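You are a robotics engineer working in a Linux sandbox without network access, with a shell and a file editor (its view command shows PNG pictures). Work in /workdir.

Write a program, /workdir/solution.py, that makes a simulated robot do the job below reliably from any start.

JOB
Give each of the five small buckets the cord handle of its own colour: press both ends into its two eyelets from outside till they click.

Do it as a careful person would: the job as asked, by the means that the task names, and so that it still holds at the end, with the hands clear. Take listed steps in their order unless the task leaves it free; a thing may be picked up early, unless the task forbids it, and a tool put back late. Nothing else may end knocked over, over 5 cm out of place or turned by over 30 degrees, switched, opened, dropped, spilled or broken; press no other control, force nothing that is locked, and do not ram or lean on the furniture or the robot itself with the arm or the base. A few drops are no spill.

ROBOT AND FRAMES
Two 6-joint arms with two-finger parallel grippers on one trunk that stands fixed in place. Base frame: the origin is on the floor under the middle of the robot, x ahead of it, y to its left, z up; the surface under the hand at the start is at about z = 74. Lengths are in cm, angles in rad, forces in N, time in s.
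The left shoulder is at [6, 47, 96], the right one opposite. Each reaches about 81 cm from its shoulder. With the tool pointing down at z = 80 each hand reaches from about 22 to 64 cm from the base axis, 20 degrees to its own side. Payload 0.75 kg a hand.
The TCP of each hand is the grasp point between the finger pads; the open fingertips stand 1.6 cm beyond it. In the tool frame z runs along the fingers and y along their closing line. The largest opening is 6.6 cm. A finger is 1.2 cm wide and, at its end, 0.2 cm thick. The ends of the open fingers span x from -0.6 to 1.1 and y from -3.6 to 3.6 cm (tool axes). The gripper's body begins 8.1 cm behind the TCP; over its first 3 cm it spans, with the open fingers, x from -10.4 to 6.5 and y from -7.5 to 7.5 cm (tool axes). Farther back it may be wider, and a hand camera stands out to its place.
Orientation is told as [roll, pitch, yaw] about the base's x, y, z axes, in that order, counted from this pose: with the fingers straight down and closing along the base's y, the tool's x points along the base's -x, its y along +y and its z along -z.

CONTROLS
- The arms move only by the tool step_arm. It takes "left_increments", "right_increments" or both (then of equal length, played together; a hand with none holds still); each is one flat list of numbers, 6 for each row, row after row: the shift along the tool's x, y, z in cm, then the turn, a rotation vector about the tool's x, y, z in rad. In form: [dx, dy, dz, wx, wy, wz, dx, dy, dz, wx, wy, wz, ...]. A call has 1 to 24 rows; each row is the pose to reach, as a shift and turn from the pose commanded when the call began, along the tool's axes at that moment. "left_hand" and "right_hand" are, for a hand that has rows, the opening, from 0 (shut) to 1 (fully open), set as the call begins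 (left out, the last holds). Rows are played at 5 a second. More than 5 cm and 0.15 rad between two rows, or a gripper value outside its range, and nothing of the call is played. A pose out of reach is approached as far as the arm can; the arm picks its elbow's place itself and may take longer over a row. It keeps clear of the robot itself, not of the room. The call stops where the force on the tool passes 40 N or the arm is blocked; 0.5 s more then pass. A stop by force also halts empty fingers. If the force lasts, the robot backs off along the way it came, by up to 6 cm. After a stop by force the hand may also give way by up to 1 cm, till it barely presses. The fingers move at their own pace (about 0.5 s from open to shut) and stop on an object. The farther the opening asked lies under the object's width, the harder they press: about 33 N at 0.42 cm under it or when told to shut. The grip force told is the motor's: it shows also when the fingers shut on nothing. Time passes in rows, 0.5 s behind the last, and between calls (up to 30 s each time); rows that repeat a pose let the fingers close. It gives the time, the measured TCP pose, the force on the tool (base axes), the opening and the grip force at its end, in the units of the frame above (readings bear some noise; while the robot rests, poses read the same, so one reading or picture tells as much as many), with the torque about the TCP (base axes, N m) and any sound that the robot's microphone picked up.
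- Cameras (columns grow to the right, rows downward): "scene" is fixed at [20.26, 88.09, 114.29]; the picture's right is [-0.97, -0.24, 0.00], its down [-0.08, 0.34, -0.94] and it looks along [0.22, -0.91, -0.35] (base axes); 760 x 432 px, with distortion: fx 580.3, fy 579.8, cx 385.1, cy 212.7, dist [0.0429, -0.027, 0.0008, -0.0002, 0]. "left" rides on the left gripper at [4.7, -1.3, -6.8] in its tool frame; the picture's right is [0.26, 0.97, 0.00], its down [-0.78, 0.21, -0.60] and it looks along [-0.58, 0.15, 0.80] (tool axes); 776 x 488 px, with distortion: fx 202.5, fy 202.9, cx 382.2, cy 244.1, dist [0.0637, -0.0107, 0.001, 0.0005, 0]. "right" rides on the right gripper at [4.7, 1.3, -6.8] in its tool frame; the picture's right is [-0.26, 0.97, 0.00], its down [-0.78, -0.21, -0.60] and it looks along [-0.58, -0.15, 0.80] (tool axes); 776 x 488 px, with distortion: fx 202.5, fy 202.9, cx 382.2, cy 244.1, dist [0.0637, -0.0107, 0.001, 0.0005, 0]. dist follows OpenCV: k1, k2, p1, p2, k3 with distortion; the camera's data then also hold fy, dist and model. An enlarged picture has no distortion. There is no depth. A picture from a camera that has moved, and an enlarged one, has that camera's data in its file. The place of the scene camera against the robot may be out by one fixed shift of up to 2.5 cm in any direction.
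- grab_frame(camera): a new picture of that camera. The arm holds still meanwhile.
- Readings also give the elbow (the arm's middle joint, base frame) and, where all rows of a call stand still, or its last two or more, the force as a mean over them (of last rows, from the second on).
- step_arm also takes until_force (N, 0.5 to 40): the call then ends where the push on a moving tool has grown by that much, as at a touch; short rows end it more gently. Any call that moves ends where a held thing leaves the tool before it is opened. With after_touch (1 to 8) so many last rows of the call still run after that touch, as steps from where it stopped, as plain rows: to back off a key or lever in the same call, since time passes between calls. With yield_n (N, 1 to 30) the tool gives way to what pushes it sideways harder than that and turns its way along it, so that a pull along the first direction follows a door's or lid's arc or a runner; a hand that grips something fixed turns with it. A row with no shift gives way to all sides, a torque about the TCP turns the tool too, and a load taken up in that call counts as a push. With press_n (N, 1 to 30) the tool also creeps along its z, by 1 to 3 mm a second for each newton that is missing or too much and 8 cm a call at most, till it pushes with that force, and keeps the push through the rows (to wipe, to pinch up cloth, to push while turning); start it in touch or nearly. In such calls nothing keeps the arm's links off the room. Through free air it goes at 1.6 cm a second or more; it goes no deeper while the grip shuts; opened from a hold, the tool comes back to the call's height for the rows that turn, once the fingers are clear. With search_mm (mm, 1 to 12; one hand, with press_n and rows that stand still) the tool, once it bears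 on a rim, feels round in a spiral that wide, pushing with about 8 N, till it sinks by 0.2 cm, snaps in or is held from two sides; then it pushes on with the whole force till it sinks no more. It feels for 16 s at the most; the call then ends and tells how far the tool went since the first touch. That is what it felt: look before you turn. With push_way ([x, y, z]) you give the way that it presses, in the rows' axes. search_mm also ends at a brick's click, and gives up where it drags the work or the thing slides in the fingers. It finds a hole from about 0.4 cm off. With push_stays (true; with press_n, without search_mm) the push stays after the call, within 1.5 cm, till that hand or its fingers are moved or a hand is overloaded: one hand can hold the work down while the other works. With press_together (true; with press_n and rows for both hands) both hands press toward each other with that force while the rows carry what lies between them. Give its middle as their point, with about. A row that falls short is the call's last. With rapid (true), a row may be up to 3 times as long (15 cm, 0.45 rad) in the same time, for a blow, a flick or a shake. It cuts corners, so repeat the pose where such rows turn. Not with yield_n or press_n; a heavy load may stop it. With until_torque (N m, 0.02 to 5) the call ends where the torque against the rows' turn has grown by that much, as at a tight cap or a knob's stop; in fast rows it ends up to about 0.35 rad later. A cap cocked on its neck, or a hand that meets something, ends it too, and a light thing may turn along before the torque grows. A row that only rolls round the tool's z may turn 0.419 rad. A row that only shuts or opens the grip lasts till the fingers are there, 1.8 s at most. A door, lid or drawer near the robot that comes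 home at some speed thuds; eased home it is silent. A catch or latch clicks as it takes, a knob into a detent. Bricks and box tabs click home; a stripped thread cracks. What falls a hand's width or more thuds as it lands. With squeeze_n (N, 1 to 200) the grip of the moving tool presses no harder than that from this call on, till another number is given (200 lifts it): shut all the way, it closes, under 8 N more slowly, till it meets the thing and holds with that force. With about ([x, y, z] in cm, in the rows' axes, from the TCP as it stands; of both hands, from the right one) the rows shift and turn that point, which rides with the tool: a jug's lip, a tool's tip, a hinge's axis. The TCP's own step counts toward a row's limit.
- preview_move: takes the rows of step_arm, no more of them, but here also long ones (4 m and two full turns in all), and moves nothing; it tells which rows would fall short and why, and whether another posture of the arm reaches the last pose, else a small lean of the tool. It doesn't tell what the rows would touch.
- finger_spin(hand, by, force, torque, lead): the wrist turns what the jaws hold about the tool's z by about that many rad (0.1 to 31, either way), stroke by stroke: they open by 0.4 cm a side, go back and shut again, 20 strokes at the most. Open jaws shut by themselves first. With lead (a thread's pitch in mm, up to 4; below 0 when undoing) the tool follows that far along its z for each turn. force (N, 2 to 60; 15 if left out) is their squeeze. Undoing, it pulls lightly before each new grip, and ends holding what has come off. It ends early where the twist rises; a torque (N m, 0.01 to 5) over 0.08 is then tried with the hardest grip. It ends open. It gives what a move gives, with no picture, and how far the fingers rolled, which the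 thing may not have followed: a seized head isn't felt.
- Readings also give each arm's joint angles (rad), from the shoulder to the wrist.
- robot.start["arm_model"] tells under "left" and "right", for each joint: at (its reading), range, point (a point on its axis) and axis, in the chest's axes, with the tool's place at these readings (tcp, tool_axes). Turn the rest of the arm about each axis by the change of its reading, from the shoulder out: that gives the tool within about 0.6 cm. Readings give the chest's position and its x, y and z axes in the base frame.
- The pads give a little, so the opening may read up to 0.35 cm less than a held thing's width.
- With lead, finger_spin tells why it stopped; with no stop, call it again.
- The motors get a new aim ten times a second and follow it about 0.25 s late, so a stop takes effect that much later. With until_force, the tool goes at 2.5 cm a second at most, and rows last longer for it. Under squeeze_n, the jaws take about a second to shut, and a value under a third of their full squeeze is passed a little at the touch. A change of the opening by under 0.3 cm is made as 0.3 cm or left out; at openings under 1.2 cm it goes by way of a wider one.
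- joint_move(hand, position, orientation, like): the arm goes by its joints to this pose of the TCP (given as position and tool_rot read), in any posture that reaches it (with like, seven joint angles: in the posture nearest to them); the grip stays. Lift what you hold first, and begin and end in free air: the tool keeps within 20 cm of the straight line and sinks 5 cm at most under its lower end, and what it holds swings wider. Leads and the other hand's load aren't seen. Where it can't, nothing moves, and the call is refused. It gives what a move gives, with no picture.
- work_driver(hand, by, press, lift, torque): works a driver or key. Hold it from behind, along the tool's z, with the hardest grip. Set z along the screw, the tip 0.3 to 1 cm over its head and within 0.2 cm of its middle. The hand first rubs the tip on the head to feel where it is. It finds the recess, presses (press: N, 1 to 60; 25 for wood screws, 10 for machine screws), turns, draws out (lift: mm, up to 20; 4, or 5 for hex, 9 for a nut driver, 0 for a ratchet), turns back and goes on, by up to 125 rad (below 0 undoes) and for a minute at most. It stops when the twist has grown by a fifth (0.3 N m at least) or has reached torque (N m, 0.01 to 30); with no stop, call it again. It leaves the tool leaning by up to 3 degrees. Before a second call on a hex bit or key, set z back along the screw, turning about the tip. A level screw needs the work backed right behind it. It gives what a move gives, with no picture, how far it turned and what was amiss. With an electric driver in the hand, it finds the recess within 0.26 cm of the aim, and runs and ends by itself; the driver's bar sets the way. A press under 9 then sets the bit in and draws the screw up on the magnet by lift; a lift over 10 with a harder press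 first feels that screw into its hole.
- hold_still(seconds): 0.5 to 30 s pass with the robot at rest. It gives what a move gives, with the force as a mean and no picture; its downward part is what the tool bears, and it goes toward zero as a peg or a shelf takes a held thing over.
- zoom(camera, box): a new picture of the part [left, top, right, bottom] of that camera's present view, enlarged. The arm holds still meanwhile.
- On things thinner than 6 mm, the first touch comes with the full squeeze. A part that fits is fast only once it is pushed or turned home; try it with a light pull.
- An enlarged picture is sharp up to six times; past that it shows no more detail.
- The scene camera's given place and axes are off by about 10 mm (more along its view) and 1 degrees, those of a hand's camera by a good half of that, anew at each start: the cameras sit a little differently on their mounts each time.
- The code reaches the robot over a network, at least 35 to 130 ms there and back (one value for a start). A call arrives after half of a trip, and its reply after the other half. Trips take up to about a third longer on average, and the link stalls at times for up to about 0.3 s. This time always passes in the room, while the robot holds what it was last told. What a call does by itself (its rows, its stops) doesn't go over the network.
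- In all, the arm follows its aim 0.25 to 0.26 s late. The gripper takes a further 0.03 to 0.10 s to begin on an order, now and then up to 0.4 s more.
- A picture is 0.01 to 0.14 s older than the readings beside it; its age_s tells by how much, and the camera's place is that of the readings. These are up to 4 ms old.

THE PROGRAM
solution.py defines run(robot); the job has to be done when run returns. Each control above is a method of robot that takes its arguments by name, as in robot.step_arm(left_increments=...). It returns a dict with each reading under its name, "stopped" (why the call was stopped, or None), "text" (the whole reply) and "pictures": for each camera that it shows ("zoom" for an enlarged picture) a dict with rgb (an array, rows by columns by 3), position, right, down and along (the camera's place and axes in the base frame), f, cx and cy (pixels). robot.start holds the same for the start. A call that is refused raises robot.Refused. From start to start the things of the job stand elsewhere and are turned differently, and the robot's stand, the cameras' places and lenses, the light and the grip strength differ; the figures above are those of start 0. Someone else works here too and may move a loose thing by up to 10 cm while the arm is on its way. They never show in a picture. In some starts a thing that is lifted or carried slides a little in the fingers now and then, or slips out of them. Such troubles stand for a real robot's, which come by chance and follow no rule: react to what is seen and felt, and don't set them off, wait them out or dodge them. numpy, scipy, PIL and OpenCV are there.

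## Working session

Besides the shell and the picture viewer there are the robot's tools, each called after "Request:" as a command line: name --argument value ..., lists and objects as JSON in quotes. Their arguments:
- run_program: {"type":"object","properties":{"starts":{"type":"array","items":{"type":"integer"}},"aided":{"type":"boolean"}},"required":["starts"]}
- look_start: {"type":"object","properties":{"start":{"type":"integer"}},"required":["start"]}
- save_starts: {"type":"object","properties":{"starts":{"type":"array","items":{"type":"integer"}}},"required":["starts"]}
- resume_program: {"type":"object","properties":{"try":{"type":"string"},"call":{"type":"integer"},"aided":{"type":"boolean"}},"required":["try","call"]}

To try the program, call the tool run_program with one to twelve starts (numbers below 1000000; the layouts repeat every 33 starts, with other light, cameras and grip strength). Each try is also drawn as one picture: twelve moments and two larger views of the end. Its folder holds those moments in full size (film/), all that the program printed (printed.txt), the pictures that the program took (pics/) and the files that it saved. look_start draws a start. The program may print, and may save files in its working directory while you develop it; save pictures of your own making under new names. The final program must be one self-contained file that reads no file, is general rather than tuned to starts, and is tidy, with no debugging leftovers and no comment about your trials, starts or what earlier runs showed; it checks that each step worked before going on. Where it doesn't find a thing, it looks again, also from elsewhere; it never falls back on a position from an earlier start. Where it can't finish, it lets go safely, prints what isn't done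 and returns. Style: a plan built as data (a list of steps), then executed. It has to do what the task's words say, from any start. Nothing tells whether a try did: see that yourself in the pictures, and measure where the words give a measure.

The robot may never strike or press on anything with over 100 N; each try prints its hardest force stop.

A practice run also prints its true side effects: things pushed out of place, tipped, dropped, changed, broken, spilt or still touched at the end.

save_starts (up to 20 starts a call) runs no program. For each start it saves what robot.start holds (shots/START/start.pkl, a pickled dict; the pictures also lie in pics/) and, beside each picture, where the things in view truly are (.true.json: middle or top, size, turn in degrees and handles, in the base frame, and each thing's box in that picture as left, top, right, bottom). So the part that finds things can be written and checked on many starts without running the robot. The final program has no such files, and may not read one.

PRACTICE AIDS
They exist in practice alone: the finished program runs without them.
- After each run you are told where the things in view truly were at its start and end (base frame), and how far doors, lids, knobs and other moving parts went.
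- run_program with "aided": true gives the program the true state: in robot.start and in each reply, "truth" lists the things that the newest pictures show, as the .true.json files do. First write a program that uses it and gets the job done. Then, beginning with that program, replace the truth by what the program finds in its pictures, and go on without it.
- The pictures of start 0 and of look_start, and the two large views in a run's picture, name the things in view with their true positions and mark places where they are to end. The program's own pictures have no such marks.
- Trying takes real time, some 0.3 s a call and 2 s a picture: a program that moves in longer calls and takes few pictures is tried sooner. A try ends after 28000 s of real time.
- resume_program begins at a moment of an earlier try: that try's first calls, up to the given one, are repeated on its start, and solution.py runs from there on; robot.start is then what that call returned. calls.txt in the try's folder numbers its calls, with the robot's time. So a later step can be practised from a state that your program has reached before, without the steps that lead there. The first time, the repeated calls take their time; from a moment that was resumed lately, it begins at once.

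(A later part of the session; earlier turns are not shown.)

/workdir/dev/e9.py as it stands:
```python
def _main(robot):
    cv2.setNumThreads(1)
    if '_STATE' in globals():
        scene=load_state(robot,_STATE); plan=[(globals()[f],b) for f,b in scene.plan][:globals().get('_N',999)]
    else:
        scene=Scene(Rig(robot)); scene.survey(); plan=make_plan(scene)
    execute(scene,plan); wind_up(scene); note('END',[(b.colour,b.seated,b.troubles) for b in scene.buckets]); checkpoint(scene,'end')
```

View /workdir/dev/m.jpg

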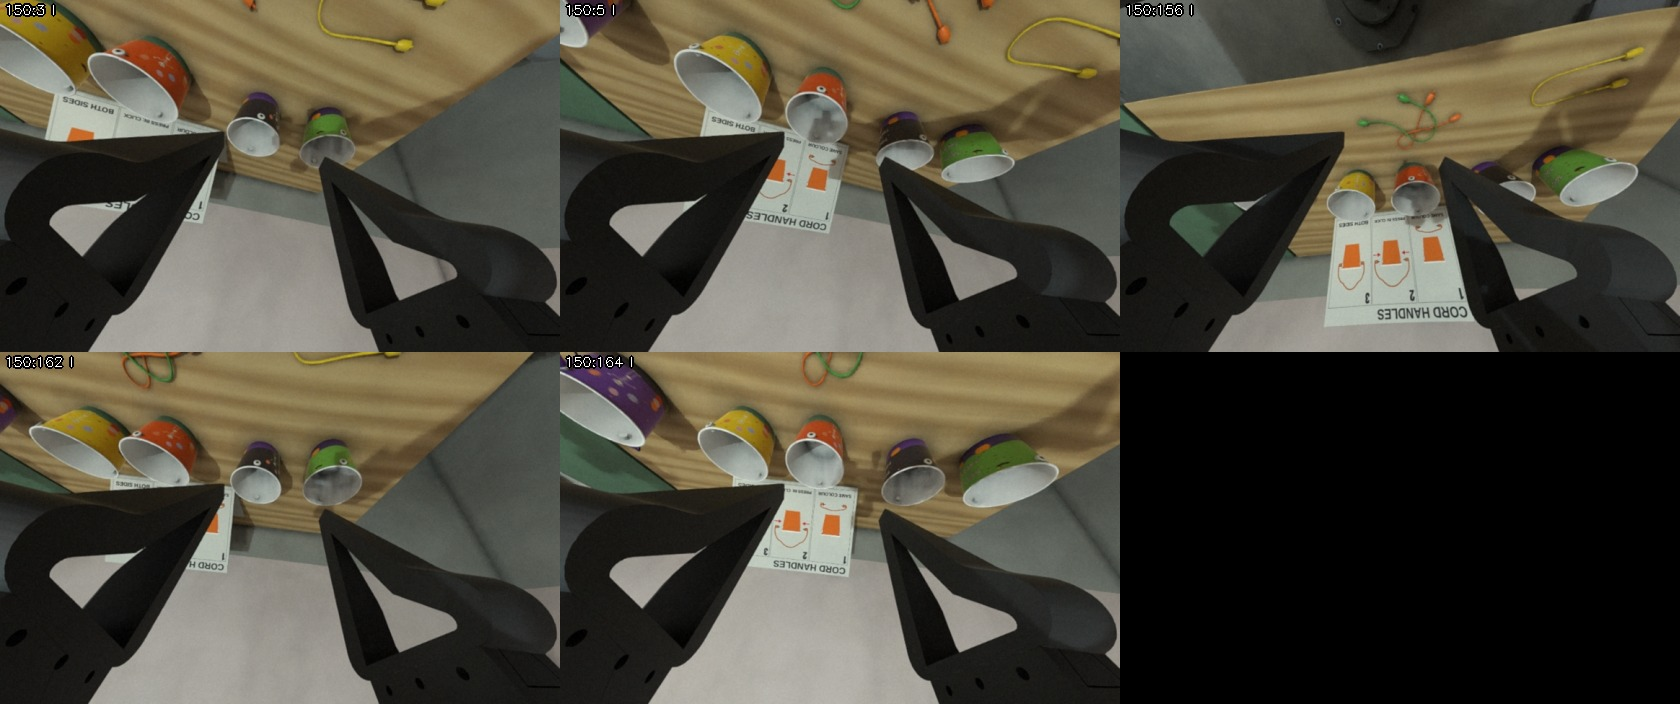

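```bash
cd /workdir && wc -l src/*.py dev/harness.py dev/e9.py && cat dev/mk.sh && cat src/a_head.py src/b_arm.py
```

```text
   45 src/a_head.py
  297 src/b_arm.py
   79 src/c_view.py
  373 src/d_see.py
  192 src/e_survey.py
  187 src/f_plan.py
  618 src/g_job.py
   46 dev/harness.py
    7 dev/e9.py
 1844 total
#!/bin/bash
cd /workdir; cat src/*.py dev/harness.py "$@" > solution.py; python3 -c "import ast;ast.parse(open('/workdir/solution.py').read())"
from contextlib import suppress
from functools import cached_property
from itertools import product

import cv2
import numpy as np
from scipy import ndimage
from scipy.cluster.hierarchy import fcluster, linkage
from scipy.optimize import least_squares, linear_sum_assignment
from scipy.spatial.distance import cdist
from scipy.spatial.transform import Rotation

UP = np.array([0.0, 0.0, 1.0])
FINGERS_DOWN = np.diag([-1.0, 1.0, -1.0])


def unit(v):
    v = np.asarray(v, float)
    return v / np.maximum(np.linalg.norm(v, axis=-1, keepdims=True), 1e-9)


def turn(rotvec):
    return cv2.Rodrigues(np.asarray(rotvec, float))[0]


def turn_of(matrix):
    return Rotation.from_matrix(matrix).as_rotvec()


def wrap(angle):
    return (angle + np.pi) % (2 * np.pi) - np.pi


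def heading(angle):
    return np.array([np.cos(angle), np.sin(angle), 0.0])


def bearing(v):
    return float(np.arctan2(v[1], v[0]))


def facing(yaw, pitch=0.0, roll=0.0):
    """Tool axes with the camera looking along yaw; pitch swings the fingertips that way."""
    return turn([0, 0, yaw]) @ turn([roll, 0, 0]) @ turn([0, -pitch, 0]) @ FINGERS_DOWN



CLEAR_Z, HANGING_Z = 93.0, 121.0
PARKED = (30, 42, 102), 0.0, 0.0, 0.0
WAITING = (35, 38, 125), np.pi / 2, -0.2, -0.8


class Trouble(Exception):
    """A step did not work out."""


class Arm:
    """One arm with its hand camera. Poses are true ones: the readings, corrected by `bias`."""

    JOINTS = [0, 1, 3, 4, 5, 6]
    WITHOUT_SHOULDER, WITHOUT_WRIST = [1, 0, 1, 1, 1, 1], [1, 1, 1, 0, 0, 0]
    WIDE = 6.6
    GIVE = np.array([6.6, 3.0, 2.8, 12.8, 6.1, 15.0]) / 1e5
    SAG = np.array([0.0, 3.6, 1.1, 10.0, 6.5, 0.0]) / 1e4

    def __init__(self, rig, side):
        self.rig, self.side = rig, side
        self.sign = 1 if side == "left" else -1
        model = rig.reading["arm_model"][side]
        at, points = np.array(model["at"])[self.JOINTS], np.array(model["point"])[self.JOINTS]
        links = np.diff(np.vstack([points[[1, 2, 4]], model["tcp"]]), axis=0)
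        self.limits = np.array(model["range"])[self.JOINTS]
        self.shoulder = points[1] + rig.reading["chest position"]
        self.lengths = np.linalg.norm(links, axis=1)
        self.crook = np.arctan2(links[0] @ heading(-self.sign * at[0]), links[0, 2]) - at[1]
        self.limits[[2, 4], 0] = self.crook + 0.2, 0.15
        self.bias = np.zeros(6)
        self.lag, self.trim, self.adrift = np.zeros((2, 6)), np.zeros(6), []
        self.aim = self.chain(self.joints + self.lead(self.joints, 0) * [0, 0.8, 0, 0, 0, 0])[:2]
        picture, (place, rot) = rig.reading["pictures"][side], self.told
        self.mount = (rot.T @ (picture["position"] - place),
                      turn(turn_of(rot.T @ np.array([picture[name] for name in ("right", "down", "along")]).T)))
        self.lens = View(picture, *self.mount)
        self.wood, self.peep, self.plug, self.load, self.other = None, None, None, None, None

    def read(self, name):
        return np.array(self.rig.reading[f"{self.side}_{name}"], float)

    @property
    def width(self):
        return float(self.read("grip_width"))

    @property
    def told(self):
        return self.read("position"), Rotation.from_euler("xyz", self.read("tool_rot")).as_matrix() @ FINGERS_DOWN

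    @property
    def joints(self):
        coarse = self.read("joint angles")[self.JOINTS]
        fine = self.inverse(*self.told)
        return coarse if fine is None else fine

    @property
    def pose(self):
        return self.pose_at(self.joints)

    def pose_at(self, joints):
        return self.chain(joints + self.bias)[:2]

    def chain(self, joints):
        """Place and axes of the tool, and a point on each joint's axis with that axis."""
        spin = -self.sign * UP
        waist = turn(spin * joints[0])
        forearm = waist @ turn([0, joints[1] + joints[2], 0]) @ turn(spin * joints[3])
        rot = forearm @ turn([0, joints[4], 0]) @ turn(spin * joints[5])
        elbow = self.shoulder + waist @ turn([0, joints[1] + self.crook, 0])[:, 2] * self.lengths[0]
        wrist = elbow + forearm[:, 2] * self.lengths[1]
        return (wrist + rot[:, 2] * self.lengths[2], rot, np.array([self.shoulder, self.shoulder, elbow, wrist, wrist, wrist]),
                np.array([spin, waist[:, 1], waist[:, 1], forearm @ spin, forearm[:, 1], rot @ spin]))

    def inverse(self, place, rot):
        upper, lower, hand = self.lengths
        wrist = place - hand * rot[:, 2] - self.shoulder
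        span = np.linalg.norm(wrist)
        if not 12 < span < upper + lower:
            return None
        slope = np.arccos(wrist[2] / span)
        first = slope - np.arccos((upper ** 2 + span ** 2 - lower ** 2) / (2 * upper * span)) - self.crook
        second = slope + np.arccos((lower ** 2 + span ** 2 - upper ** 2) / (2 * lower * span))
        rest = turn([0, -second, 0]) @ turn([0, 0, -bearing(wrist)]) @ rot
        return np.array([-self.sign * bearing(wrist), first, second - first, -self.sign * bearing(rest[:, 2]),
                         np.arccos(np.clip(rest[2, 2], -1, 1)), -self.sign * np.arctan2(rest[2, 1], -rest[2, 0])])

    def posture(self, place, rot):
        """The joint readings that bring the tool to a pose, or None where it is out of reach."""
        joints = self.inverse(np.asarray(place, float), rot)
        return joints - self.bias if joints is not None and self.allows(joints - self.bias) else None

    def reach(self, place, rot):
        joints = self.posture(place, rot)
        if joints is None:
            raise Trouble(f"the {self.side} hand cannot reach {np.round(place, 1)}")
        return joints

    def allows(self, joints):
        return joints is not None and ((joints > self.limits[:, 0] + 0.04) & (joints < self.limits[:, 1] - 0.04)).all()

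    def strain(self, place, rot):
        """How ill a pose suits fine work: the arm stretched out, the wrist straight or a joint near its end."""
        joints = self.posture(place, rot)
        if joints is None:
            return np.inf
        return float(np.sum(np.maximum([(1.25 - joints[2]) / 0.22, (0.65 - joints[4]) / 0.13, (abs(joints[5]) - 2.5) / 0.15], 0) ** 2))

    def jacobian(self, joints, point):
        place, rot, points, axes = self.chain(joints + self.bias)
        return np.vstack([np.cross(axes, place + rot @ point - points).T, axes.T])

    def shifted(self, joints, point, shift, using):
        """Joint readings that shift a point of the tool by means of some joints, turning it as little as these can."""
        for _ in range(12):
            jac = self.jacobian(joints, point) * using
            joints = joints + np.linalg.solve(jac.T @ jac + 0.1 * np.eye(6), jac[:3].T @ shift / 12)
        return joints

    def lead(self, joints, sense):
        """How far the order must lie ahead of each joint, for its load and its friction; sense is the way it turns, -1 to 1."""
        levers = self.jacobian(joints, [0, 0, -12])[2]
        friction = np.array([3, 2 - 0.4 * levers[1], 8, 2, 4.5, 3]) / 1000
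        return self.SAG * levers + self.lag[0] + (friction + self.lag[1]) * sense

    def learn(self, order, short, sense):
        """Takes in how far the joints fell short in free air. After a stop, that tells where the order really stands."""
        if self.adrift:
            self.aim = self.chain(order - self.adrift.pop() * short)[:2]
        else:
            self.lag += 0.06 * np.clip(short, -0.008, 0.008) * [np.abs(sense), sense]

    def route(self, order, count):
        """Poses on the way to some joint angles: a straight line where the arm can follow one, the tool turning as the joints would."""
        start = self.inverse(*self.aim)
        start = self.joints if start is None else start
        parts = np.arange(1, count + 1) / count
        arc = [self.chain(start + part * (order - start))[:2] for part in parts]
        for part in (0.2, 0.4, 0.6, 0.8):
            between = start + part * (order - start)
            joints = self.inverse(self.aim[0] + part * (arc[-1][0] - self.aim[0]), self.chain(between)[1])
            if not self.allows(joints) or np.abs(joints - between).max() > 0.8:
                return arc
        return [(self.aim[0] + part * (arc[-1][0] - self.aim[0]), rot) for part, (_, rot) in zip(parts, arc)]

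    def rows_needed(self, order, pace):
        poses = [self.aim] + self.route(order, 12)
        steps = [max(np.linalg.norm(b[0] - a[0]) / pace, np.linalg.norm(turn_of(a[1].T @ b[1])) / 0.13) for a, b in zip(poses, poses[1:])]
        return max(1, int(np.ceil(12 * max(steps))))

    def go(self, place, rot, opening=None, **options):
        self.rig.go({self: (place, rot)}, opening, **options)

    def raised(self, level):
        """Joint readings with the hand straight above its place, keeping its turn where the arm can."""
        place, rot = self.pose
        goal = self.posture([*place[:2], level], rot)
        if goal is None or goal[2] < 0.6:
            return self.shifted(self.joints, np.zeros(3), (level - place[2]) * UP, self.WITHOUT_WRIST)
        return goal

    def rise(self, level, **options):
        if self.pose[0][2] < level - 1:
            self.rig.drive({self: self.raised(level)}, **options)

    def travel(self, place, rot, opening=None):
        """Goes to a pose by a way that passes over the buckets."""
        self.rise(CLEAR_Z)
        if place[2] < CLEAR_Z - 1:
            self.go([*place[:2], CLEAR_Z], rot, opening)
        self.go(place, rot, opening)

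    def park(self):
        place, rot = self.mirrored(WAITING if self.plug else PARKED)
        if np.linalg.norm(self.pose[0] - place) > 3:
            self.rise(HANGING_Z if self.plug else CLEAR_Z, pace=2.5)
            self.go(place, rot, None if self.plug else self.WIDE, pace=3.0 if self.plug else 4.0)

    def mirrored(self, pose):
        """This arm's version of a pose that is given as the left hand's place, yaw, pitch and roll."""
        place, yaw, pitch, roll = pose
        return np.array(place, float) * [1, self.sign, 1], facing(yaw * self.sign, pitch, roll * self.sign)

    def grip(self, opening):
        self.rig.play({self: [self.aim] * 4}, opening)

    def unload(self):
        """Lifts the hand just enough that it does not bear on the table."""
        push = self.read("contact_force")[2]
        if push > 5:
            self.rig.play({self: [(self.aim[0] + 0.02 * (push - 2) * UP, self.aim[1])] * 2})

    def at(self, point):
        place, rot = self.pose
        return place + rot @ point

    def view(self, picture, joints=None):
        return self.view_from(picture, *(self.pose if joints is None else self.pose_at(joints)))

    def view_from(self, picture, place, rot, fingers=(-1, 1), width=None):
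        view = View(picture, place + rot @ self.mount[0], rot @ self.mount[1], self.wood)
        for side, hull in product(fingers, FINGER_HULLS):
            view.hide(place + (hull + [0, (width or self.width) / 2, 0]) * [1, side, 1] @ rot.T)
        return view

    def picture(self):
        return self.rig.robot.grab_frame(camera=self.side)["pictures"][self.side]

    def enlarged(self, point, span):
        """An enlarged picture that is about `span` cm high at a point."""
        place, rot = self.pose
        self.lens.place, self.lens.axes = place + rot @ self.mount[0], rot @ self.mount[1]
        depth, size = max((point - self.lens.place) @ self.lens.axes[:, 2], 3.0), self.lens.size
        half = np.clip(span * self.lens.focal[0] / depth / size[1], 1 / 5.5, 0.9) * size / 2
        middle = np.clip(self.lens.pixels(point), half, size - half)
        box = [int(round(v)) for v in np.r_[middle - half, middle + half]]
        return self.rig.robot.zoom(camera=self.side, box=box)["pictures"]["zoom"]

    def peer(self, point, span):
        return self.view(self.enlarged(point, span))


class Rig:
    """Both arms. Its moves take a dict from arm to goal, and play the arms together."""

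    def __init__(self, robot):
        self.robot, self.reading, self.heard = robot, robot.start, ""
        self.arms = self.left, self.right = Arm(self, "left"), Arm(self, "right")
        self.left.other, self.right.other = self.right, self.left

    def free_arms(self):
        return [arm for arm in self.arms if not arm.plug]

    def holders(self):
        return [arm for arm in self.arms if arm.plug]

    def loose_holders(self):
        return [arm for arm in self.holders() if not arm.plug.seated]

    def take(self, reply):
        self.reading = reply
        self.heard += " " + str(reply.get("heard") or "")
        if reply.get("heard"): note("HEARD", reply["heard"])

    def wait(self, seconds):
        self.take(self.robot.hold_still(seconds=seconds))

    def play(self, routes, opening=None):
        for first in range(0, max(len(poses) for poses in routes.values()), 24):
            orders = {}
            for arm, poses in routes.items():
                place, rot = arm.aim
                rows = [np.r_[rot.T @ (p - place), turn_of(rot.T @ r)] for p, r in poses[first:first + 24]]
                orders[f"{arm.side}_increments"] = np.ravel(rows).tolist()
                if opening is not None:
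                    orders[f"{arm.side}_hand"] = opening / arm.WIDE
            self.take(self.robot.step_arm(**orders))
            for arm, poses in routes.items():
                arm.aim = poses[first:first + 24][-1]
            if self.reading["stopped"]:
                for arm in self.arms:
                    arm.aim, arm.adrift = arm.told, [0.3, 0.5, 1.0]
                raise Trouble(f"a move was stopped: {self.reading['stopped']}")
            if "out of reach" in self.reading["text"]: note("REACH", [l for l in self.reading["text"].split("\n") if "out of reach" in l])

    def drive(self, goals, opening=None, pace=4.0, least=3):
        """Goes to the given joint readings, leading each joint by the lag that it has shown."""
        senses = {arm: np.tanh((goal - arm.joints) / 0.003) for arm, goal in goals.items()}
        orders = {arm: goal + arm.lead(goal, senses[arm]) for arm, goal in goals.items()}
        count = max(least, *(arm.rows_needed(order, pace) for arm, order in orders.items()))
        self.play({arm: arm.route(order, count) for arm, order in orders.items()}, opening)
        for arm, goal in goals.items():
            arm.trim = np.zeros(6)
            if np.linalg.norm(arm.read("contact_force")) < 8:
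                arm.learn(orders[arm], goal - arm.joints, senses[arm])
            note("  to", arm.side, arm.pose_at(goal)[0].round(1), "err", (arm.pose[0] - arm.pose_at(goal)[0]).round(2), "F", arm.read("contact_force"), "w", arm.width)

    def go(self, poses, opening=None, **options):
        self.drive({arm: arm.reach(*pose) for arm, pose in poses.items()}, opening, **options)

    def ease(self, orders, rows=3):
        """A small move. The wrists roll slightly to and fro meanwhile, which makes the joints follow closely."""
        routes = {}
        for arm, order in orders.items():
            start = arm.inverse(*arm.aim)
            poses = [arm.chain(start + min(1, row / rows) * (order - start))[:2] for row in range(1, rows + 3)]
            routes[arm] = [(place, rot @ turn([0, 0, 0.03 * (-1) ** row])) for row, (place, rot) in enumerate(poses[:-1])] + poses[-1:]
        self.play(routes)

    def nudge(self, targets, rows=3):
        """Brings a point of each tool to a near place, sparing the shoulder, whose friction is the largest."""
        goals = {arm: arm.shifted(arm.joints, point, place - arm.at(point), arm.WITHOUT_SHOULDER) for arm, (point, place) in targets.items()}
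        self.ease({arm: goal + arm.trim + arm.lead(goal, 0.45 * np.tanh((goal - arm.joints) / 0.003)) for arm, goal in goals.items()}, rows)
        for arm, goal in goals.items():
            arm.trim += 0.7 * np.clip(goal - arm.joints, -0.012, 0.012)
            note("  to", arm.side, "nudge err", (arm.at(targets[arm][0]) - targets[arm][1]).round(2), "F", arm.read("contact_force"), "trim", (1000 * arm.trim).round())
```

```bash
cd /workdir && cat src/c_view.py src/d_see.py
```

```text
class View:
    """A picture and the camera that took it."""

    def __init__(self, picture, place, axes, wood=None):
        self.rgb = np.asarray(picture["rgb"], np.float32)
        self.place, self.axes, self.wood = place, axes, wood
        self.focal = np.array([picture["f"], picture.get("fy", picture["f"])], float)
        self.middle = np.array([picture["cx"], picture["cy"]], float) - 0.5
        self.dist = np.array(picture.get("dist", np.zeros(5)), float)
        self.size = np.array(self.rgb.shape[1::-1])
        self.hidden = np.zeros(self.rgb.shape[:2], np.float32)

    @cached_property
    def smooth(self):
        return blur(self.rgb, 0.7)

    @cached_property
    def white(self):
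        return np.sqrt(np.minimum.reduce(cv2.split(self.smooth)))

    def match(self, colour):
        return likeness(self.smooth, self.wood, colour)

    def pixels(self, points):
        local = (np.asarray(points, float) - self.place) @ self.axes
        flat = local[..., :2] / np.maximum(local[..., 2:], 1e-3)
        if self.dist.any():
            k1, k2, p1, p2, _ = self.dist
            x, y = flat[..., 0], flat[..., 1]
            r2 = np.minimum(x * x + y * y, 5.0)
            gain = 1 + k1 * r2 + k2 * r2 * r2 + 2 * (p1 * np.clip(y, -3, 3) + p2 * np.clip(x, -3, 3))
            flat = np.stack([x * gain + p2 * r2, y * gain + p1 * r2], -1)
        return flat * self.focal + self.middle

    def hide(self, corners):
        """Marks the pixels behind a convex body."""
        parts = np.linspace(0, 1, 9)[:, None, None, None]
        points = (corners * parts + corners[:, None] * (1 - parts)).reshape(-1, 3)
        points = points[unit(points - self.place) @ self.axes[:, 2] > 0.15]
        if len(points):
            cv2.fillConvexPoly(self.hidden, cv2.convexHull(self.pixels(points).round().astype(np.int32)), 1)

    def shows(self, pixels, border=2):
        return ((pixels > border) & (pixels < self.size - 1 - border)).all(-1)

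    def clear(self, pixels):
        return self.shows(pixels) & (sample(self.hidden, pixels) < 0.01)


def sample(image, pixels):
    """Interpolated values of an image at an array of pixel places."""
    flat = np.clip(pixels, -1e4, 1e4).reshape(-1, 2).astype(np.float32)
    padded = np.resize(flat, (-(-len(flat) // 1024), 1024, 2))
    values = cv2.remap(image, padded, None, cv2.INTER_LINEAR, borderMode=cv2.BORDER_REPLICATE)
    return values.reshape((-1,) + image.shape[2:])[:len(flat)].reshape(pixels.shape[:-1] + image.shape[2:])


def blur(image, sigma):
    return cv2.GaussianBlur(image.astype(np.float32), (0, 0), sigma)


def across(tangents):
    return unit(np.stack([tangents[..., 1], -tangents[..., 0]], -1))


def nearest_edges(image, pixels, normals, reach):
    """Where the image falls off most steeply along each outward normal, and how steeply."""
    steps = np.arange(-reach - 1.0, reach + 1.01, 0.5)
    values = sample(image, pixels[:, None] + normals[:, None] * steps[:, None])
    fall = values[:, :-4] - values[:, 4:]
    if fall.ndim == 3:
        fall = np.linalg.norm(fall, axis=2)
    steps = steps[2:-2]
    best = (fall * (1 - 0.4 * (steps / reach) ** 2)).argmax(1)
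    strength = fall[np.arange(len(best)), best]
    peak = np.maximum(fall - 0.6 * strength[:, None], 1e-9) * (np.abs(steps - steps[best, None]) < 2.1)
    return pixels + normals * ((peak @ steps) / peak.sum(1))[:, None], strength


TABLE_Z = 74.0
RIM_HEIGHT, RIM_RADIUS, RIM_ROLL = 10.55, 6.06, 0.17
RIM_Z, FOOT_RADIUS = TABLE_Z + RIM_HEIGHT, 4.5
EYE_OUT, EYE_DROP, EYE_RADIUS, HOLE_RADIUS = 5.98, 1.32, 0.735, 0.28
PLUG_RADIUS, PIN_LENGTH = 0.63, 0.7
PLUG_BODY = [(0.0, 0.577), (-0.06, 0.627), (-1.4, 0.627), (-2.0, 0.34)]
PLUG_BARB = [(0.7, 0.098), (0.43, 0.225)]
PLUG_CORD = [(-2.0, 0.2), (-2.9, 0.2)]
GRASP, SLOPE = np.array([-1.1, 0.0, 1.25]), 0.2
TINTS = {"green": (-0.7, 0.35), "yellow": (0.0, 0.8), "orange": (0.5, 0.4), "purple": (0.17, -0.95), "black": (-0.15, -0.33)}
GREY = np.array(TINTS["black"])
WALL_TINTS = [(-0.36, 0.38), (0.03, 0.5), (0.55, 0.22), (0.19, -0.68), (0.0, -0.15)]
FINGER_EDGE = np.array([[1.03, 1.32, -1.0], [0.505, 0.16, 1.6], [0.505, -0.005, 1.6], [-0.5, -0.005, 1.6], [-1.41, 0.247, -1.0]])
FINGER_HULLS = (np.array([[0.54, -0.02, 1.64], [-0.54, -0.02, 1.64], [0.54, 0.25, 1.64], [1.7, 2.6, -3.0], [1.9, 4.0, -3.2],
                          [2.1, 5.2, -4.4], [1.76, 0.66, -4.6], [-3.3, 0.75, -6.3], [-3.3, 5.2, -6.3]]),
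                np.array([[2.28, 0.64, -4.55], [2.72, 0.89, -6.5], [2.28, 5.2, -4.5], [2.72, 7.5, -6.5],
                          [-3.3, 0.75, -6.3], [-3.3, 1.1, -10.0], [-3.3, 7.5, -10.0]]))


def finger_outline(view, width):
    """Pixels and outward normals along the edges of both open fingers; the view is in tool axes."""
    points, tangents = [], []
    for side in (-1, 1):
        corners = (FINGER_EDGE + [0, width / 2, 0]) * [1, side, 1]
        for a, b, count in zip(corners, corners[1:], (12, 1, 5, 12)):
            points.append(a + np.outer((np.arange(count) + 0.5) / count, b - a))
            tangents.append(np.tile(side * unit(a - b), (count, 1)))
    points, tangents = np.vstack(points), np.vstack(tangents)
    pixels = view.pixels(points)
    return points, pixels, across(view.pixels(points + 0.01 * tangents) - pixels)


def fit_mount(pictures, place, axes, width):
    """The camera's true seat on the hand, from the fingers in some pictures of one field of view."""
    view = View(pictures[0], place, axes)
    images = [blur(picture["rgb"], 0.6) for picture in pictures]
    dark = -np.sqrt(np.mean([2 * image.max(2) - image.min(2) for image in images], 0) + 10)
    scale = view.focal[0] / 200
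    points, _, normals = finger_outline(view, width)
    shifts = np.mgrid[-1.8:1.8:0.12, -1.8:1.8:0.12, -1.8:1.8:0.12].reshape(3, -1).T
    pixels, soft = view.pixels(points - shifts[:, None]), blur(dark, scale)
    score = np.minimum(sample(soft, pixels - 2 * scale * normals) - sample(soft, pixels + 2 * scale * normals), 3)
    guess = np.r_[shifts[score.mean(1).argmax()], 0, 0, 0]

    def outline(x):
        view.place, view.axes = place + x[:3], turn(x[3:]) @ axes
        return finger_outline(view, width)[1:]

    for reach in (5 * scale, 3 * scale, 2):
        pixels, normals = outline(guess)
        edges = nearest_edges(dark, pixels, normals, reach)[0] + 0.4 * normals
        fit = least_squares(lambda x: np.r_[3 * ((outline(x)[0] - edges) * normals).sum(1), x[:3], 200 * x[3:]], guess, loss="soft_l1")
        guess = fit.x
    return place + guess[:3], turn(guess[3:]) @ axes


def tint(rgb):
    """Colour without brightness: log ratios of red to green and of green to blue."""
    logs = np.log(np.asarray(rgb, np.float32) + 12)
    return logs[..., :2] - logs[..., 1:]


def plan_grid(low, high, step, level):
    x, y = np.meshgrid(np.arange(low[0], high[0], step), np.arange(low[1], high[1], step), indexing="ij")
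    return np.stack([x, y, np.full_like(x, level)], -1)


def circle(centre, radius, count=48):
    angles = np.arange(count) * 2 * np.pi / count
    outward = np.stack([np.cos(angles), np.sin(angles), 0 * angles], -1)
    return centre + radius * outward, outward


def find_rims(view, low=(20, -65), high=(75, 65)):
    """Middles of the white bucket mouths in a view from above, best first."""
    step = 0.2
    grid = plan_grid(np.array(low) - 7, np.array(high) + 7, step, TABLE_Z + RIM_HEIGHT)
    pixels = view.pixels(grid)
    seen = view.clear(pixels) & (unit(view.place - grid)[..., 2] > 0.3)
    white = blur(sample(view.white, pixels), 1.0)
    grey = np.linalg.norm(tint(sample(view.rgb, pixels)) - view.wood - GREY, axis=-1) < 0.19
    slope = np.stack(np.gradient(white), -1) * ndimage.binary_erosion(seen, iterations=2)[..., None]
    slope *= ndimage.binary_dilation(grey, iterations=3)[..., None]
    steep = np.linalg.norm(slope, axis=-1)
    radii = RIM_RADIUS * np.array([0.88, 0.94, 1.0, 1.06, 1.12])
    votes = np.zeros((len(radii),) + white.shape, np.float32)
    for outward in circle(0, 1, 36)[1][:, :2]:
        fall = -slope @ outward
        edge = cv2.dilate((np.clip(fall / 0.25, 0, 1) * (fall > 0.9 * steep)).astype(np.float32), np.ones((3, 3)))
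        for layer, radius in zip(votes, radii):
            layer += np.roll(edge, tuple(np.round(-outward * radius / step).astype(int)), (0, 1)) / 36
    inside = cv2.blur((grey & seen).astype(np.float32), (35, 35))
    best = blur(votes.max(0), 0.7) * (inside > 0.55)
    found = []
    while best.max() > 0.5:
        cell = np.unravel_index(best.argmax(), best.shape)
        found.append((grid[cell], radii[votes[:, cell[0], cell[1]].argmax()]))
        best[np.linalg.norm(grid - grid[cell], axis=-1) < 9] = 0
    return found


def rim_outline(view, centre, rot, count=48):
    """Pixels and outward normals along the outside of a bucket's rolled rim."""
    ring, outward = circle(0, RIM_RADIUS - RIM_ROLL, count)
    points, tangents = centre + ring @ rot.T, np.cross(UP, outward) @ rot.T
    sideways = unit(np.cross(tangents, view.place - points))
    pixels = view.pixels(points + RIM_ROLL * sideways)
    return pixels, across(pixels - view.pixels(points + RIM_ROLL * sideways + 0.01 * tangents))


def fit_rim(view, centre, radius=RIM_RADIUS):
    """Middle and upward axis of a bucket's rim, and the share of its outline that was found."""
    start = view.place + (centre - view.place) * RIM_RADIUS / radius
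    guess = np.zeros(5)
    scale = view.focal[0] / np.linalg.norm(start - view.place)

    def outline(x):
        return rim_outline(view, start + x[:3], turn([x[3], x[4], 0]))

    for reach in (0.7 * scale, 0.4 * scale, 0.25 * scale):
        pixels, normals = outline(guess)
        edges, strength = nearest_edges(view.white, pixels, normals, max(2, round(reach)))
        edges -= 0.3 * normals
        good = view.clear(edges + 2 * normals) & view.clear(edges - 2 * normals) & (strength > 0.6)
        fit = least_squares(lambda x: np.r_[2 * ((outline(x)[0] - edges) * normals).sum(1)[good], x[:3] * 0.5, x[3:] * 10],
                            guess, loss="cauchy" if reach < 0.5 * scale else "soft_l1")
        guess = fit.x
    return start + guess[:3], turn([guess[3], guess[4], 0])[:, 2], np.sum(np.abs(fit.fun[:-5]) < 2) / len(edges)


def likeness(rgb, wood, colour):
    """How much each pixel looks like a cord of this colour, from 0 to 1."""
    (u, v), (a, b) = np.moveaxis(tint(rgb) - np.float32(wood), -1, 0), TINTS[colour]
    along = (a * u + b * v) / (a * a + b * b)
    cosine = along * np.sqrt((a * a + b * b) / (u * u + v * v + 1e-9))
    score = np.clip((along - 0.25) / 0.4, 0, 1) * np.clip((cosine - 0.82) / 0.1, 0, 1)
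    if colour == "black":
        score *= np.clip((125 - rgb[..., 1]) / 30, 0, 1) * np.clip((1.9 - along) / 0.4, 0, 1) * np.clip(-u / 0.05, 0, 1)
    elif colour == "purple":
        score *= np.clip((along - 0.42) / 0.15, 0, 1)
    return score


def wall_colours(view, centre):
    """The share of a bucket's wall that is seen in each of the colours; the grey inside of another bucket does not count."""
    outward = np.tile(circle(0, 1)[1], (5, 1))
    drop = np.repeat(np.arange(2.0, 7.0), 48)[:, None]
    points = centre + outward * (RIM_RADIUS - 0.2 - 0.13 * drop) - drop * UP
    pixels = view.pixels(points)
    seen = view.clear(pixels) & ((unit(view.place - points) * (outward - 0.13 * UP)).sum(1) > 0.15)
    nearest = cdist(tint(sample(view.smooth, pixels)) - view.wood, WALL_TINTS + [GREY]).argmin(1)
    return np.bincount(nearest[seen], minlength=6)[:5] / len(points)


def lathe(profile, count=32):
    """Points on a round solid about the x axis; the profile lists (x, radius)."""
    angles = np.arange(count) * 2 * np.pi / count
    return np.vstack([np.stack([np.full(count, x), r * np.cos(angles), r * np.sin(angles)], 1) for x, r in profile])


def silhouette(view, place, rot, solid, count):
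    """Evenly spread points of a convex solid that lie on its outline, and their outward normals in the picture."""
    pixels = view.pixels(place + solid @ rot.T)
    hull = cv2.convexHull(pixels.astype(np.float32), returnPoints=False)[:, 0]
    hull = np.r_[hull, hull[0]]
    length = np.r_[0, np.cumsum(np.linalg.norm(np.diff(pixels[hull], axis=0), axis=1) + 1e-6)]
    marks = (np.arange(count) + 0.5) / count * length[-1]
    k = np.searchsorted(length, marks) - 1
    part = ((marks - length[k]) / (length[k + 1] - length[k]))[:, None]
    return solid[hull[k]] * (1 - part) + solid[hull[k + 1]] * part, across(pixels[hull[k + 1]] - pixels[hull[k]])


def axes_along(direction, up=UP):
    x = unit(direction)
    y = unit(np.cross(up, x))
    return np.stack([x, y, np.cross(x, y)], 1)


def held_axes(slope):
    """The axes of a plug between the fingers, in tool axes; its pin points away from the camera."""
    return axes_along([-np.cos(slope), 0, np.sin(slope)], -UP)


def fit_solid(view, place, rot, edges_of, reaches, slack):
    """Moves a round solid till its outline lies on the picture's edges.

    edges_of(place, rot, reach) gives model points, normals, edge pixels and which of them count. slack is the
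    expected error along the solid's x, y, z and about its y and z. Returns place, axes and the number of edges that fit.
    """
    guess, fitting = np.zeros(5), 0

    def pose(x):
        return place + rot @ x[:3], rot @ turn([0, x[3], x[4]])

    for reach in reaches:
        points, normals, edges, good = edges_of(*pose(guess), reach)

        def misfit(x):
            p, r = pose(x)
            errors = ((view.pixels(p + points @ r.T) - edges) * normals).sum(1)[good] / max(0.8, reach / 5)
            return np.r_[np.sign(errors) * np.sqrt(np.log1p(errors ** 2)), x / slack]

        fit = least_squares(misfit, guess, x_scale=slack, max_nfev=25)
        guess, fitting = fit.x, int(np.sum(np.abs(fit.fun[:-5]) < 1.3))
    return *pose(guess), fitting


def plug_score(view, match, places, rot):
    """How well a plug fits at each of these places of its front face; match is the likeness picture."""
    middle = places.mean(0)
    rim, normals = silhouette(view, middle, rot, lathe(PLUG_BODY), 20)
    centre = np.array([-0.9, 0, 0])
    body = np.vstack([centre + (rim - centre) * 0.75, centre + (rim[::2] - centre) * 0.35])
    beside = np.linalg.norm(rim[:, 1:], axis=1) > 0.45
    around = (rim + unit(rim - centre) * 0.3)[beside]
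    cord = np.array([[-2.3, 0, 0], [-2.6, 0, 0], [-2.9, 0, -0.1]])
    ahead = np.array([[1.4, 0, 0], [1.7, 0, 0], [2.0, 0, -0.1]])

    def mean(points, unseen):
        pixels = view.pixels(places[:, None] + points @ rot.T)
        return np.where(view.clear(pixels), sample(match, pixels), unseen).mean(1)

    return mean(body, 0.4) - mean(around, 0.3) + 0.15 * (mean(cord, 0.5) - mean(ahead, 0.3) - 1)


def find_plugs(view, match, low, high, level=TABLE_Z + PLUG_RADIUS):
    """Cord ends of one colour as (score, front face, axes), best first."""
    step = 0.1
    grid = plan_grid(low, high, step, level)
    pixels = view.pixels(grid)
    seen = view.clear(pixels) & (unit(view.place - grid)[..., 2] > 0.4)
    mask = ndimage.binary_closing((sample(match, pixels) > 0.45) & seen, iterations=2)
    depth = cv2.distanceTransform(mask.astype(np.uint8), cv2.DIST_L2, 5) * step
    depth *= ndimage.maximum_filter(depth, 21) < 1.3
    depth = blur(depth, 2)
    offsets = np.mgrid[-0.6:0.61:0.15, -0.3:0.31:0.15, 0:1].reshape(3, -1).T + [0.8, 0, 0]
    found = []
    while depth.max() > 0.33 and len(found) < 12:
        spot = grid[np.unravel_index(depth.argmax(), depth.shape)]
        depth[np.abs(grid - spot).max(-1) < 1.3] = 0
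        options = []
        for yaw in np.arange(24) * np.pi / 12:
            rot = turn([0, 0, yaw])
            scores = plug_score(view, match, spot + offsets @ rot.T, rot)
            options.append((float(scores.max()), spot + rot @ offsets[scores.argmax()], rot))
        found.append(max(options, key=lambda option: option[0]))
    return sorted((f for f in found if f[0] > 0.45), key=lambda f: -f[0])


def eyelet_score(view, places, rots):
    """How much the picture looks like a white washer with a dark hole at each pose (x points out of the bucket)."""
    def ring(radius, count):
        pixels = view.pixels(places[:, None] + np.einsum("...ij,kj->...ki", rots, lathe([(0, radius)], count)))
        return sample(view.white, pixels), view.clear(pixels)

    hole, hole_seen = ring(0.12, 16)
    (inner, _), (outer, seen) = ring(0.42, 16), ring(0.57, 16)
    wall, wall_seen = ring(0.88, 16)
    face = np.minimum(inner, outer)
    over_hole = np.clip((face - hole) / (0.35 * face + 0.5), -1, 1) * (seen & hole_seen)
    over_wall = np.clip((face - wall) / (0.3 * face + 0.5), -1, 1) * (seen & wall_seen)
    return (0.55 * over_hole.mean(1) + 0.45 * over_wall.mean(1)) / (0.5 + 0.5 * (seen & wall_seen).mean(1))


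def find_eyelet(view, centre, axis):
    """The best place for an eyelet on the side of a bucket that faces the camera: score, place, axes."""
    outward = circle(0, 1, 360)[1]
    outward = unit(outward - np.outer(outward @ axis, axis))
    places = centre + EYE_OUT * outward - EYE_DROP * axis
    shown = (unit(view.place - places) * outward).sum(1) > 0.2
    if not shown.any():
        return 0.0, None, None
    rots = np.stack([outward, np.cross(axis, outward), np.tile(axis, (360, 1))], 2)[shown]
    lifts = np.arange(-0.6, 0.61, 0.1)
    places, rots = (places[shown] + lifts[:, None, None] * axis).reshape(-1, 3), np.tile(rots, (len(lifts), 1, 1))
    scores = eyelet_score(view, places, rots)
    return float(scores.max()), places[scores.argmax()], rots[scores.argmax()]


def fit_eyelet(view, place, rot, search=2.0, slack=(0.6, 0.6, 0.6, 0.1, 0.2)):
    """The exact pose of an eyelet that lies within `search` cm of a place, and the number of edges that fit."""
    sight = axes_along(place - view.place, view.axes[:, 1])
    span = np.arange(-search, search + 0.01, 0.08)
    places = place + np.stack(np.meshgrid([-slack[0], 0.0, slack[0]], span, span), -1).reshape(-1, 3) @ sight.T
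    place = places[eyelet_score(view, places, rot).argmax()]
    white = view.white ** 2
    scale = view.focal[0] / np.linalg.norm(place - view.place)

    def edges_of(p, r, reach):
        rim, rim_normals = silhouette(view, p, r, lathe([(0, EYE_RADIUS)], 64), 48)
        hole, hole_normals = silhouette(view, p, r, lathe([(0.07, HOLE_RADIUS)]), 20)
        sharp = unit(rim @ r.T) @ unit(view.place - p) < 0.1
        points, normals = np.vstack([rim[sharp], hole]), np.vstack([rim_normals[sharp], -hole_normals])
        edges, strength = nearest_edges(white, view.pixels(p + points @ r.T), normals, reach)
        return points, normals, edges, (strength > 8) & view.clear(edges + 2 * normals) & view.clear(edges - 2 * normals)

    return fit_solid(view, place, rot, edges_of, (max(3, round(0.12 * scale)), max(3, round(0.06 * scale)), 3, 3), np.array(slack))


def find_washer(view, place, rot, reach):
    """Looks for an eyelet by what shows of it round a plug that touches at a place.

    Gives its distance from that place, the number of edge points that speak for it, and the number that can be seen there.
    """
    sideways, upward = np.meshgrid(np.arange(-reach, reach + 0.01, 0.04), np.arange(-0.6 * reach, 0.6 * reach + 0.01, 0.04))
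    offsets = np.stack([0 * upward, sideways, upward], -1).reshape(-1, 3)
    scores, shown = 0, 0
    for count, *rings in ((48, (0, 0.66), (-0.2, 0.85)), (24, (0.07, 0.36), (0.07, 0.2))):
        on, off = (view.pixels(place + (offsets[:, None] + lathe([ring], count)) @ rot.T) for ring in rings)
        face, clear = sample(view.white, on), view.clear(on) & view.clear(off)
        scores += (np.clip((face - sample(view.white, off)) / (0.25 * face + 0.5), -1, 1) * clear).sum(1)
        shown += clear[np.linalg.norm(offsets, axis=1).argmin()].sum()
    note("washer", np.average(offsets[:, 1:], 0, np.maximum(scores - scores.max() + 1.5, 0)), scores.max(), shown)
    return np.linalg.norm(np.average(offsets, 0, np.maximum(scores - scores.max() + 1.5, 0))), scores.max(), shown


def edge_field(view, sigma):
    """Direction and sureness of the colour edges, as the cosine and sine of twice their angle."""
    down, right = np.gradient(blur(np.sqrt(view.rgb + 8), sigma), axis=(0, 1))
    xx, yy, xy = (right * right).sum(2), (down * down).sum(2), (right * down).sum(2)
    return (np.dstack([yy - xx, -2 * xy]) / (xx + yy + 3 * np.median(xx + yy) + 0.03 / sigma ** 2)[..., None]).astype(np.float32)


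def plug_outline(view, place, rot, held):
    """Short strokes along the edges that a plug shows, as their two ends in its own axes."""
    solids = (PLUG_BODY, 44), (PLUG_BARB, 14), (PLUG_BODY[-1:], 18) if held else (PLUG_CORD, 14)
    parts = [silhouette(view, place, rot, lathe(profile), count) for profile, count in solids]
    points, normals = (np.vstack(each) for each in zip(*parts))
    pixels = view.pixels(place + points @ rot.T)
    shown = (((pixels[:, None] - pixels[:44]) * normals[:44]).sum(2).max(1) > 2) | (np.arange(len(points)) < 44)
    if held:
        shown = (shown | (points[:, 0] < -1.9)) & ((np.abs(points[:, 1]) < 0.5) | ((place + points @ rot.T)[:, 0] > 0.5))
        shown &= sample(view.hidden, pixels) < 0.5
    else:
        shown &= points[:, 0] > PLUG_CORD[1][0] + 0.01
    strokes = 0.02 * across(normals) @ view.axes[:, :2].T @ rot
    return np.stack([points, points + strokes])[:, shown]


def fit_plug(view, place, rot, slack, colour=None):
    """Pose and score of a plug, by an evolving crowd of guesses.

    slack is the expected error along the plug's x, y, z and about its y and z. Without a colour it is the plug
    between the fingers, and the view is in tool axes.
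    """
    random, slack = np.random.default_rng(0), np.array(slack)
    scale = view.focal[0] / np.linalg.norm(place - view.place)
    match = colour and blur(view.match(colour) * (1 - view.hidden), 0.05 * scale)
    core = lathe([(-0.3, 0.35), (-0.8, 0.35), (-1.4, 0.35)], 4)

    def score(guesses, field, strokes):
        axes = (rot @ Rotation.from_rotvec(guesses[:, 2:] * [0, 1, 1]).as_matrix()).transpose(0, 2, 1)
        starts, ends, inside = (view.pixels(place + guesses[:, None, :3] @ rot.T + points @ axes) for points in (*strokes, core))
        (x, y), edges = np.moveaxis(unit(ends - starts), -1, 0), sample(field, starts)
        fit = (edges[..., 0] * (x * x - y * y) + edges[..., 1] * 2 * x * y).mean(1)
        if colour:
            fit += 0.8 * np.minimum(sample(match, inside).mean(1) - 0.5, 0)
        return fit - 0.012 * ((guesses / slack) ** 2).sum(1)

    crowd = np.vstack([np.zeros(5), random.normal(size=(int(4000 + 6000 * slack[0] * slack[1]), 5)) * slack * 1.3])
    for sigma, count in ((4.0, 300), (2.2, 200), (1.3, 60)):
        field = edge_field(view, sigma) * (1 - view.hidden[..., None])
        strokes = plug_outline(view, place + rot @ crowd[0, :3], rot @ turn([0, *crowd[0, 3:]]), held=not colour)
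        scores = score(crowd, field, strokes)
        crowd, scores = crowd[np.argsort(-scores)[:count]], -np.sort(-scores)[:count]
        for _ in range(20):
            steps = (random.permutation(crowd) - random.permutation(crowd)) * random.random((count, 1)) ** 2
            trials = crowd + steps + random.normal(size=crowd.shape) * 0.002 * sigma
            results = score(trials, field, strokes)
            crowd, scores = np.where((results > scores)[:, None], trials, crowd), np.maximum(results, scores)
        crowd = crowd[np.argsort(-scores)]
    return place + rot @ crowd[0, :3], rot @ turn([0, *crowd[0, 3:]]), float(scores.max())
```

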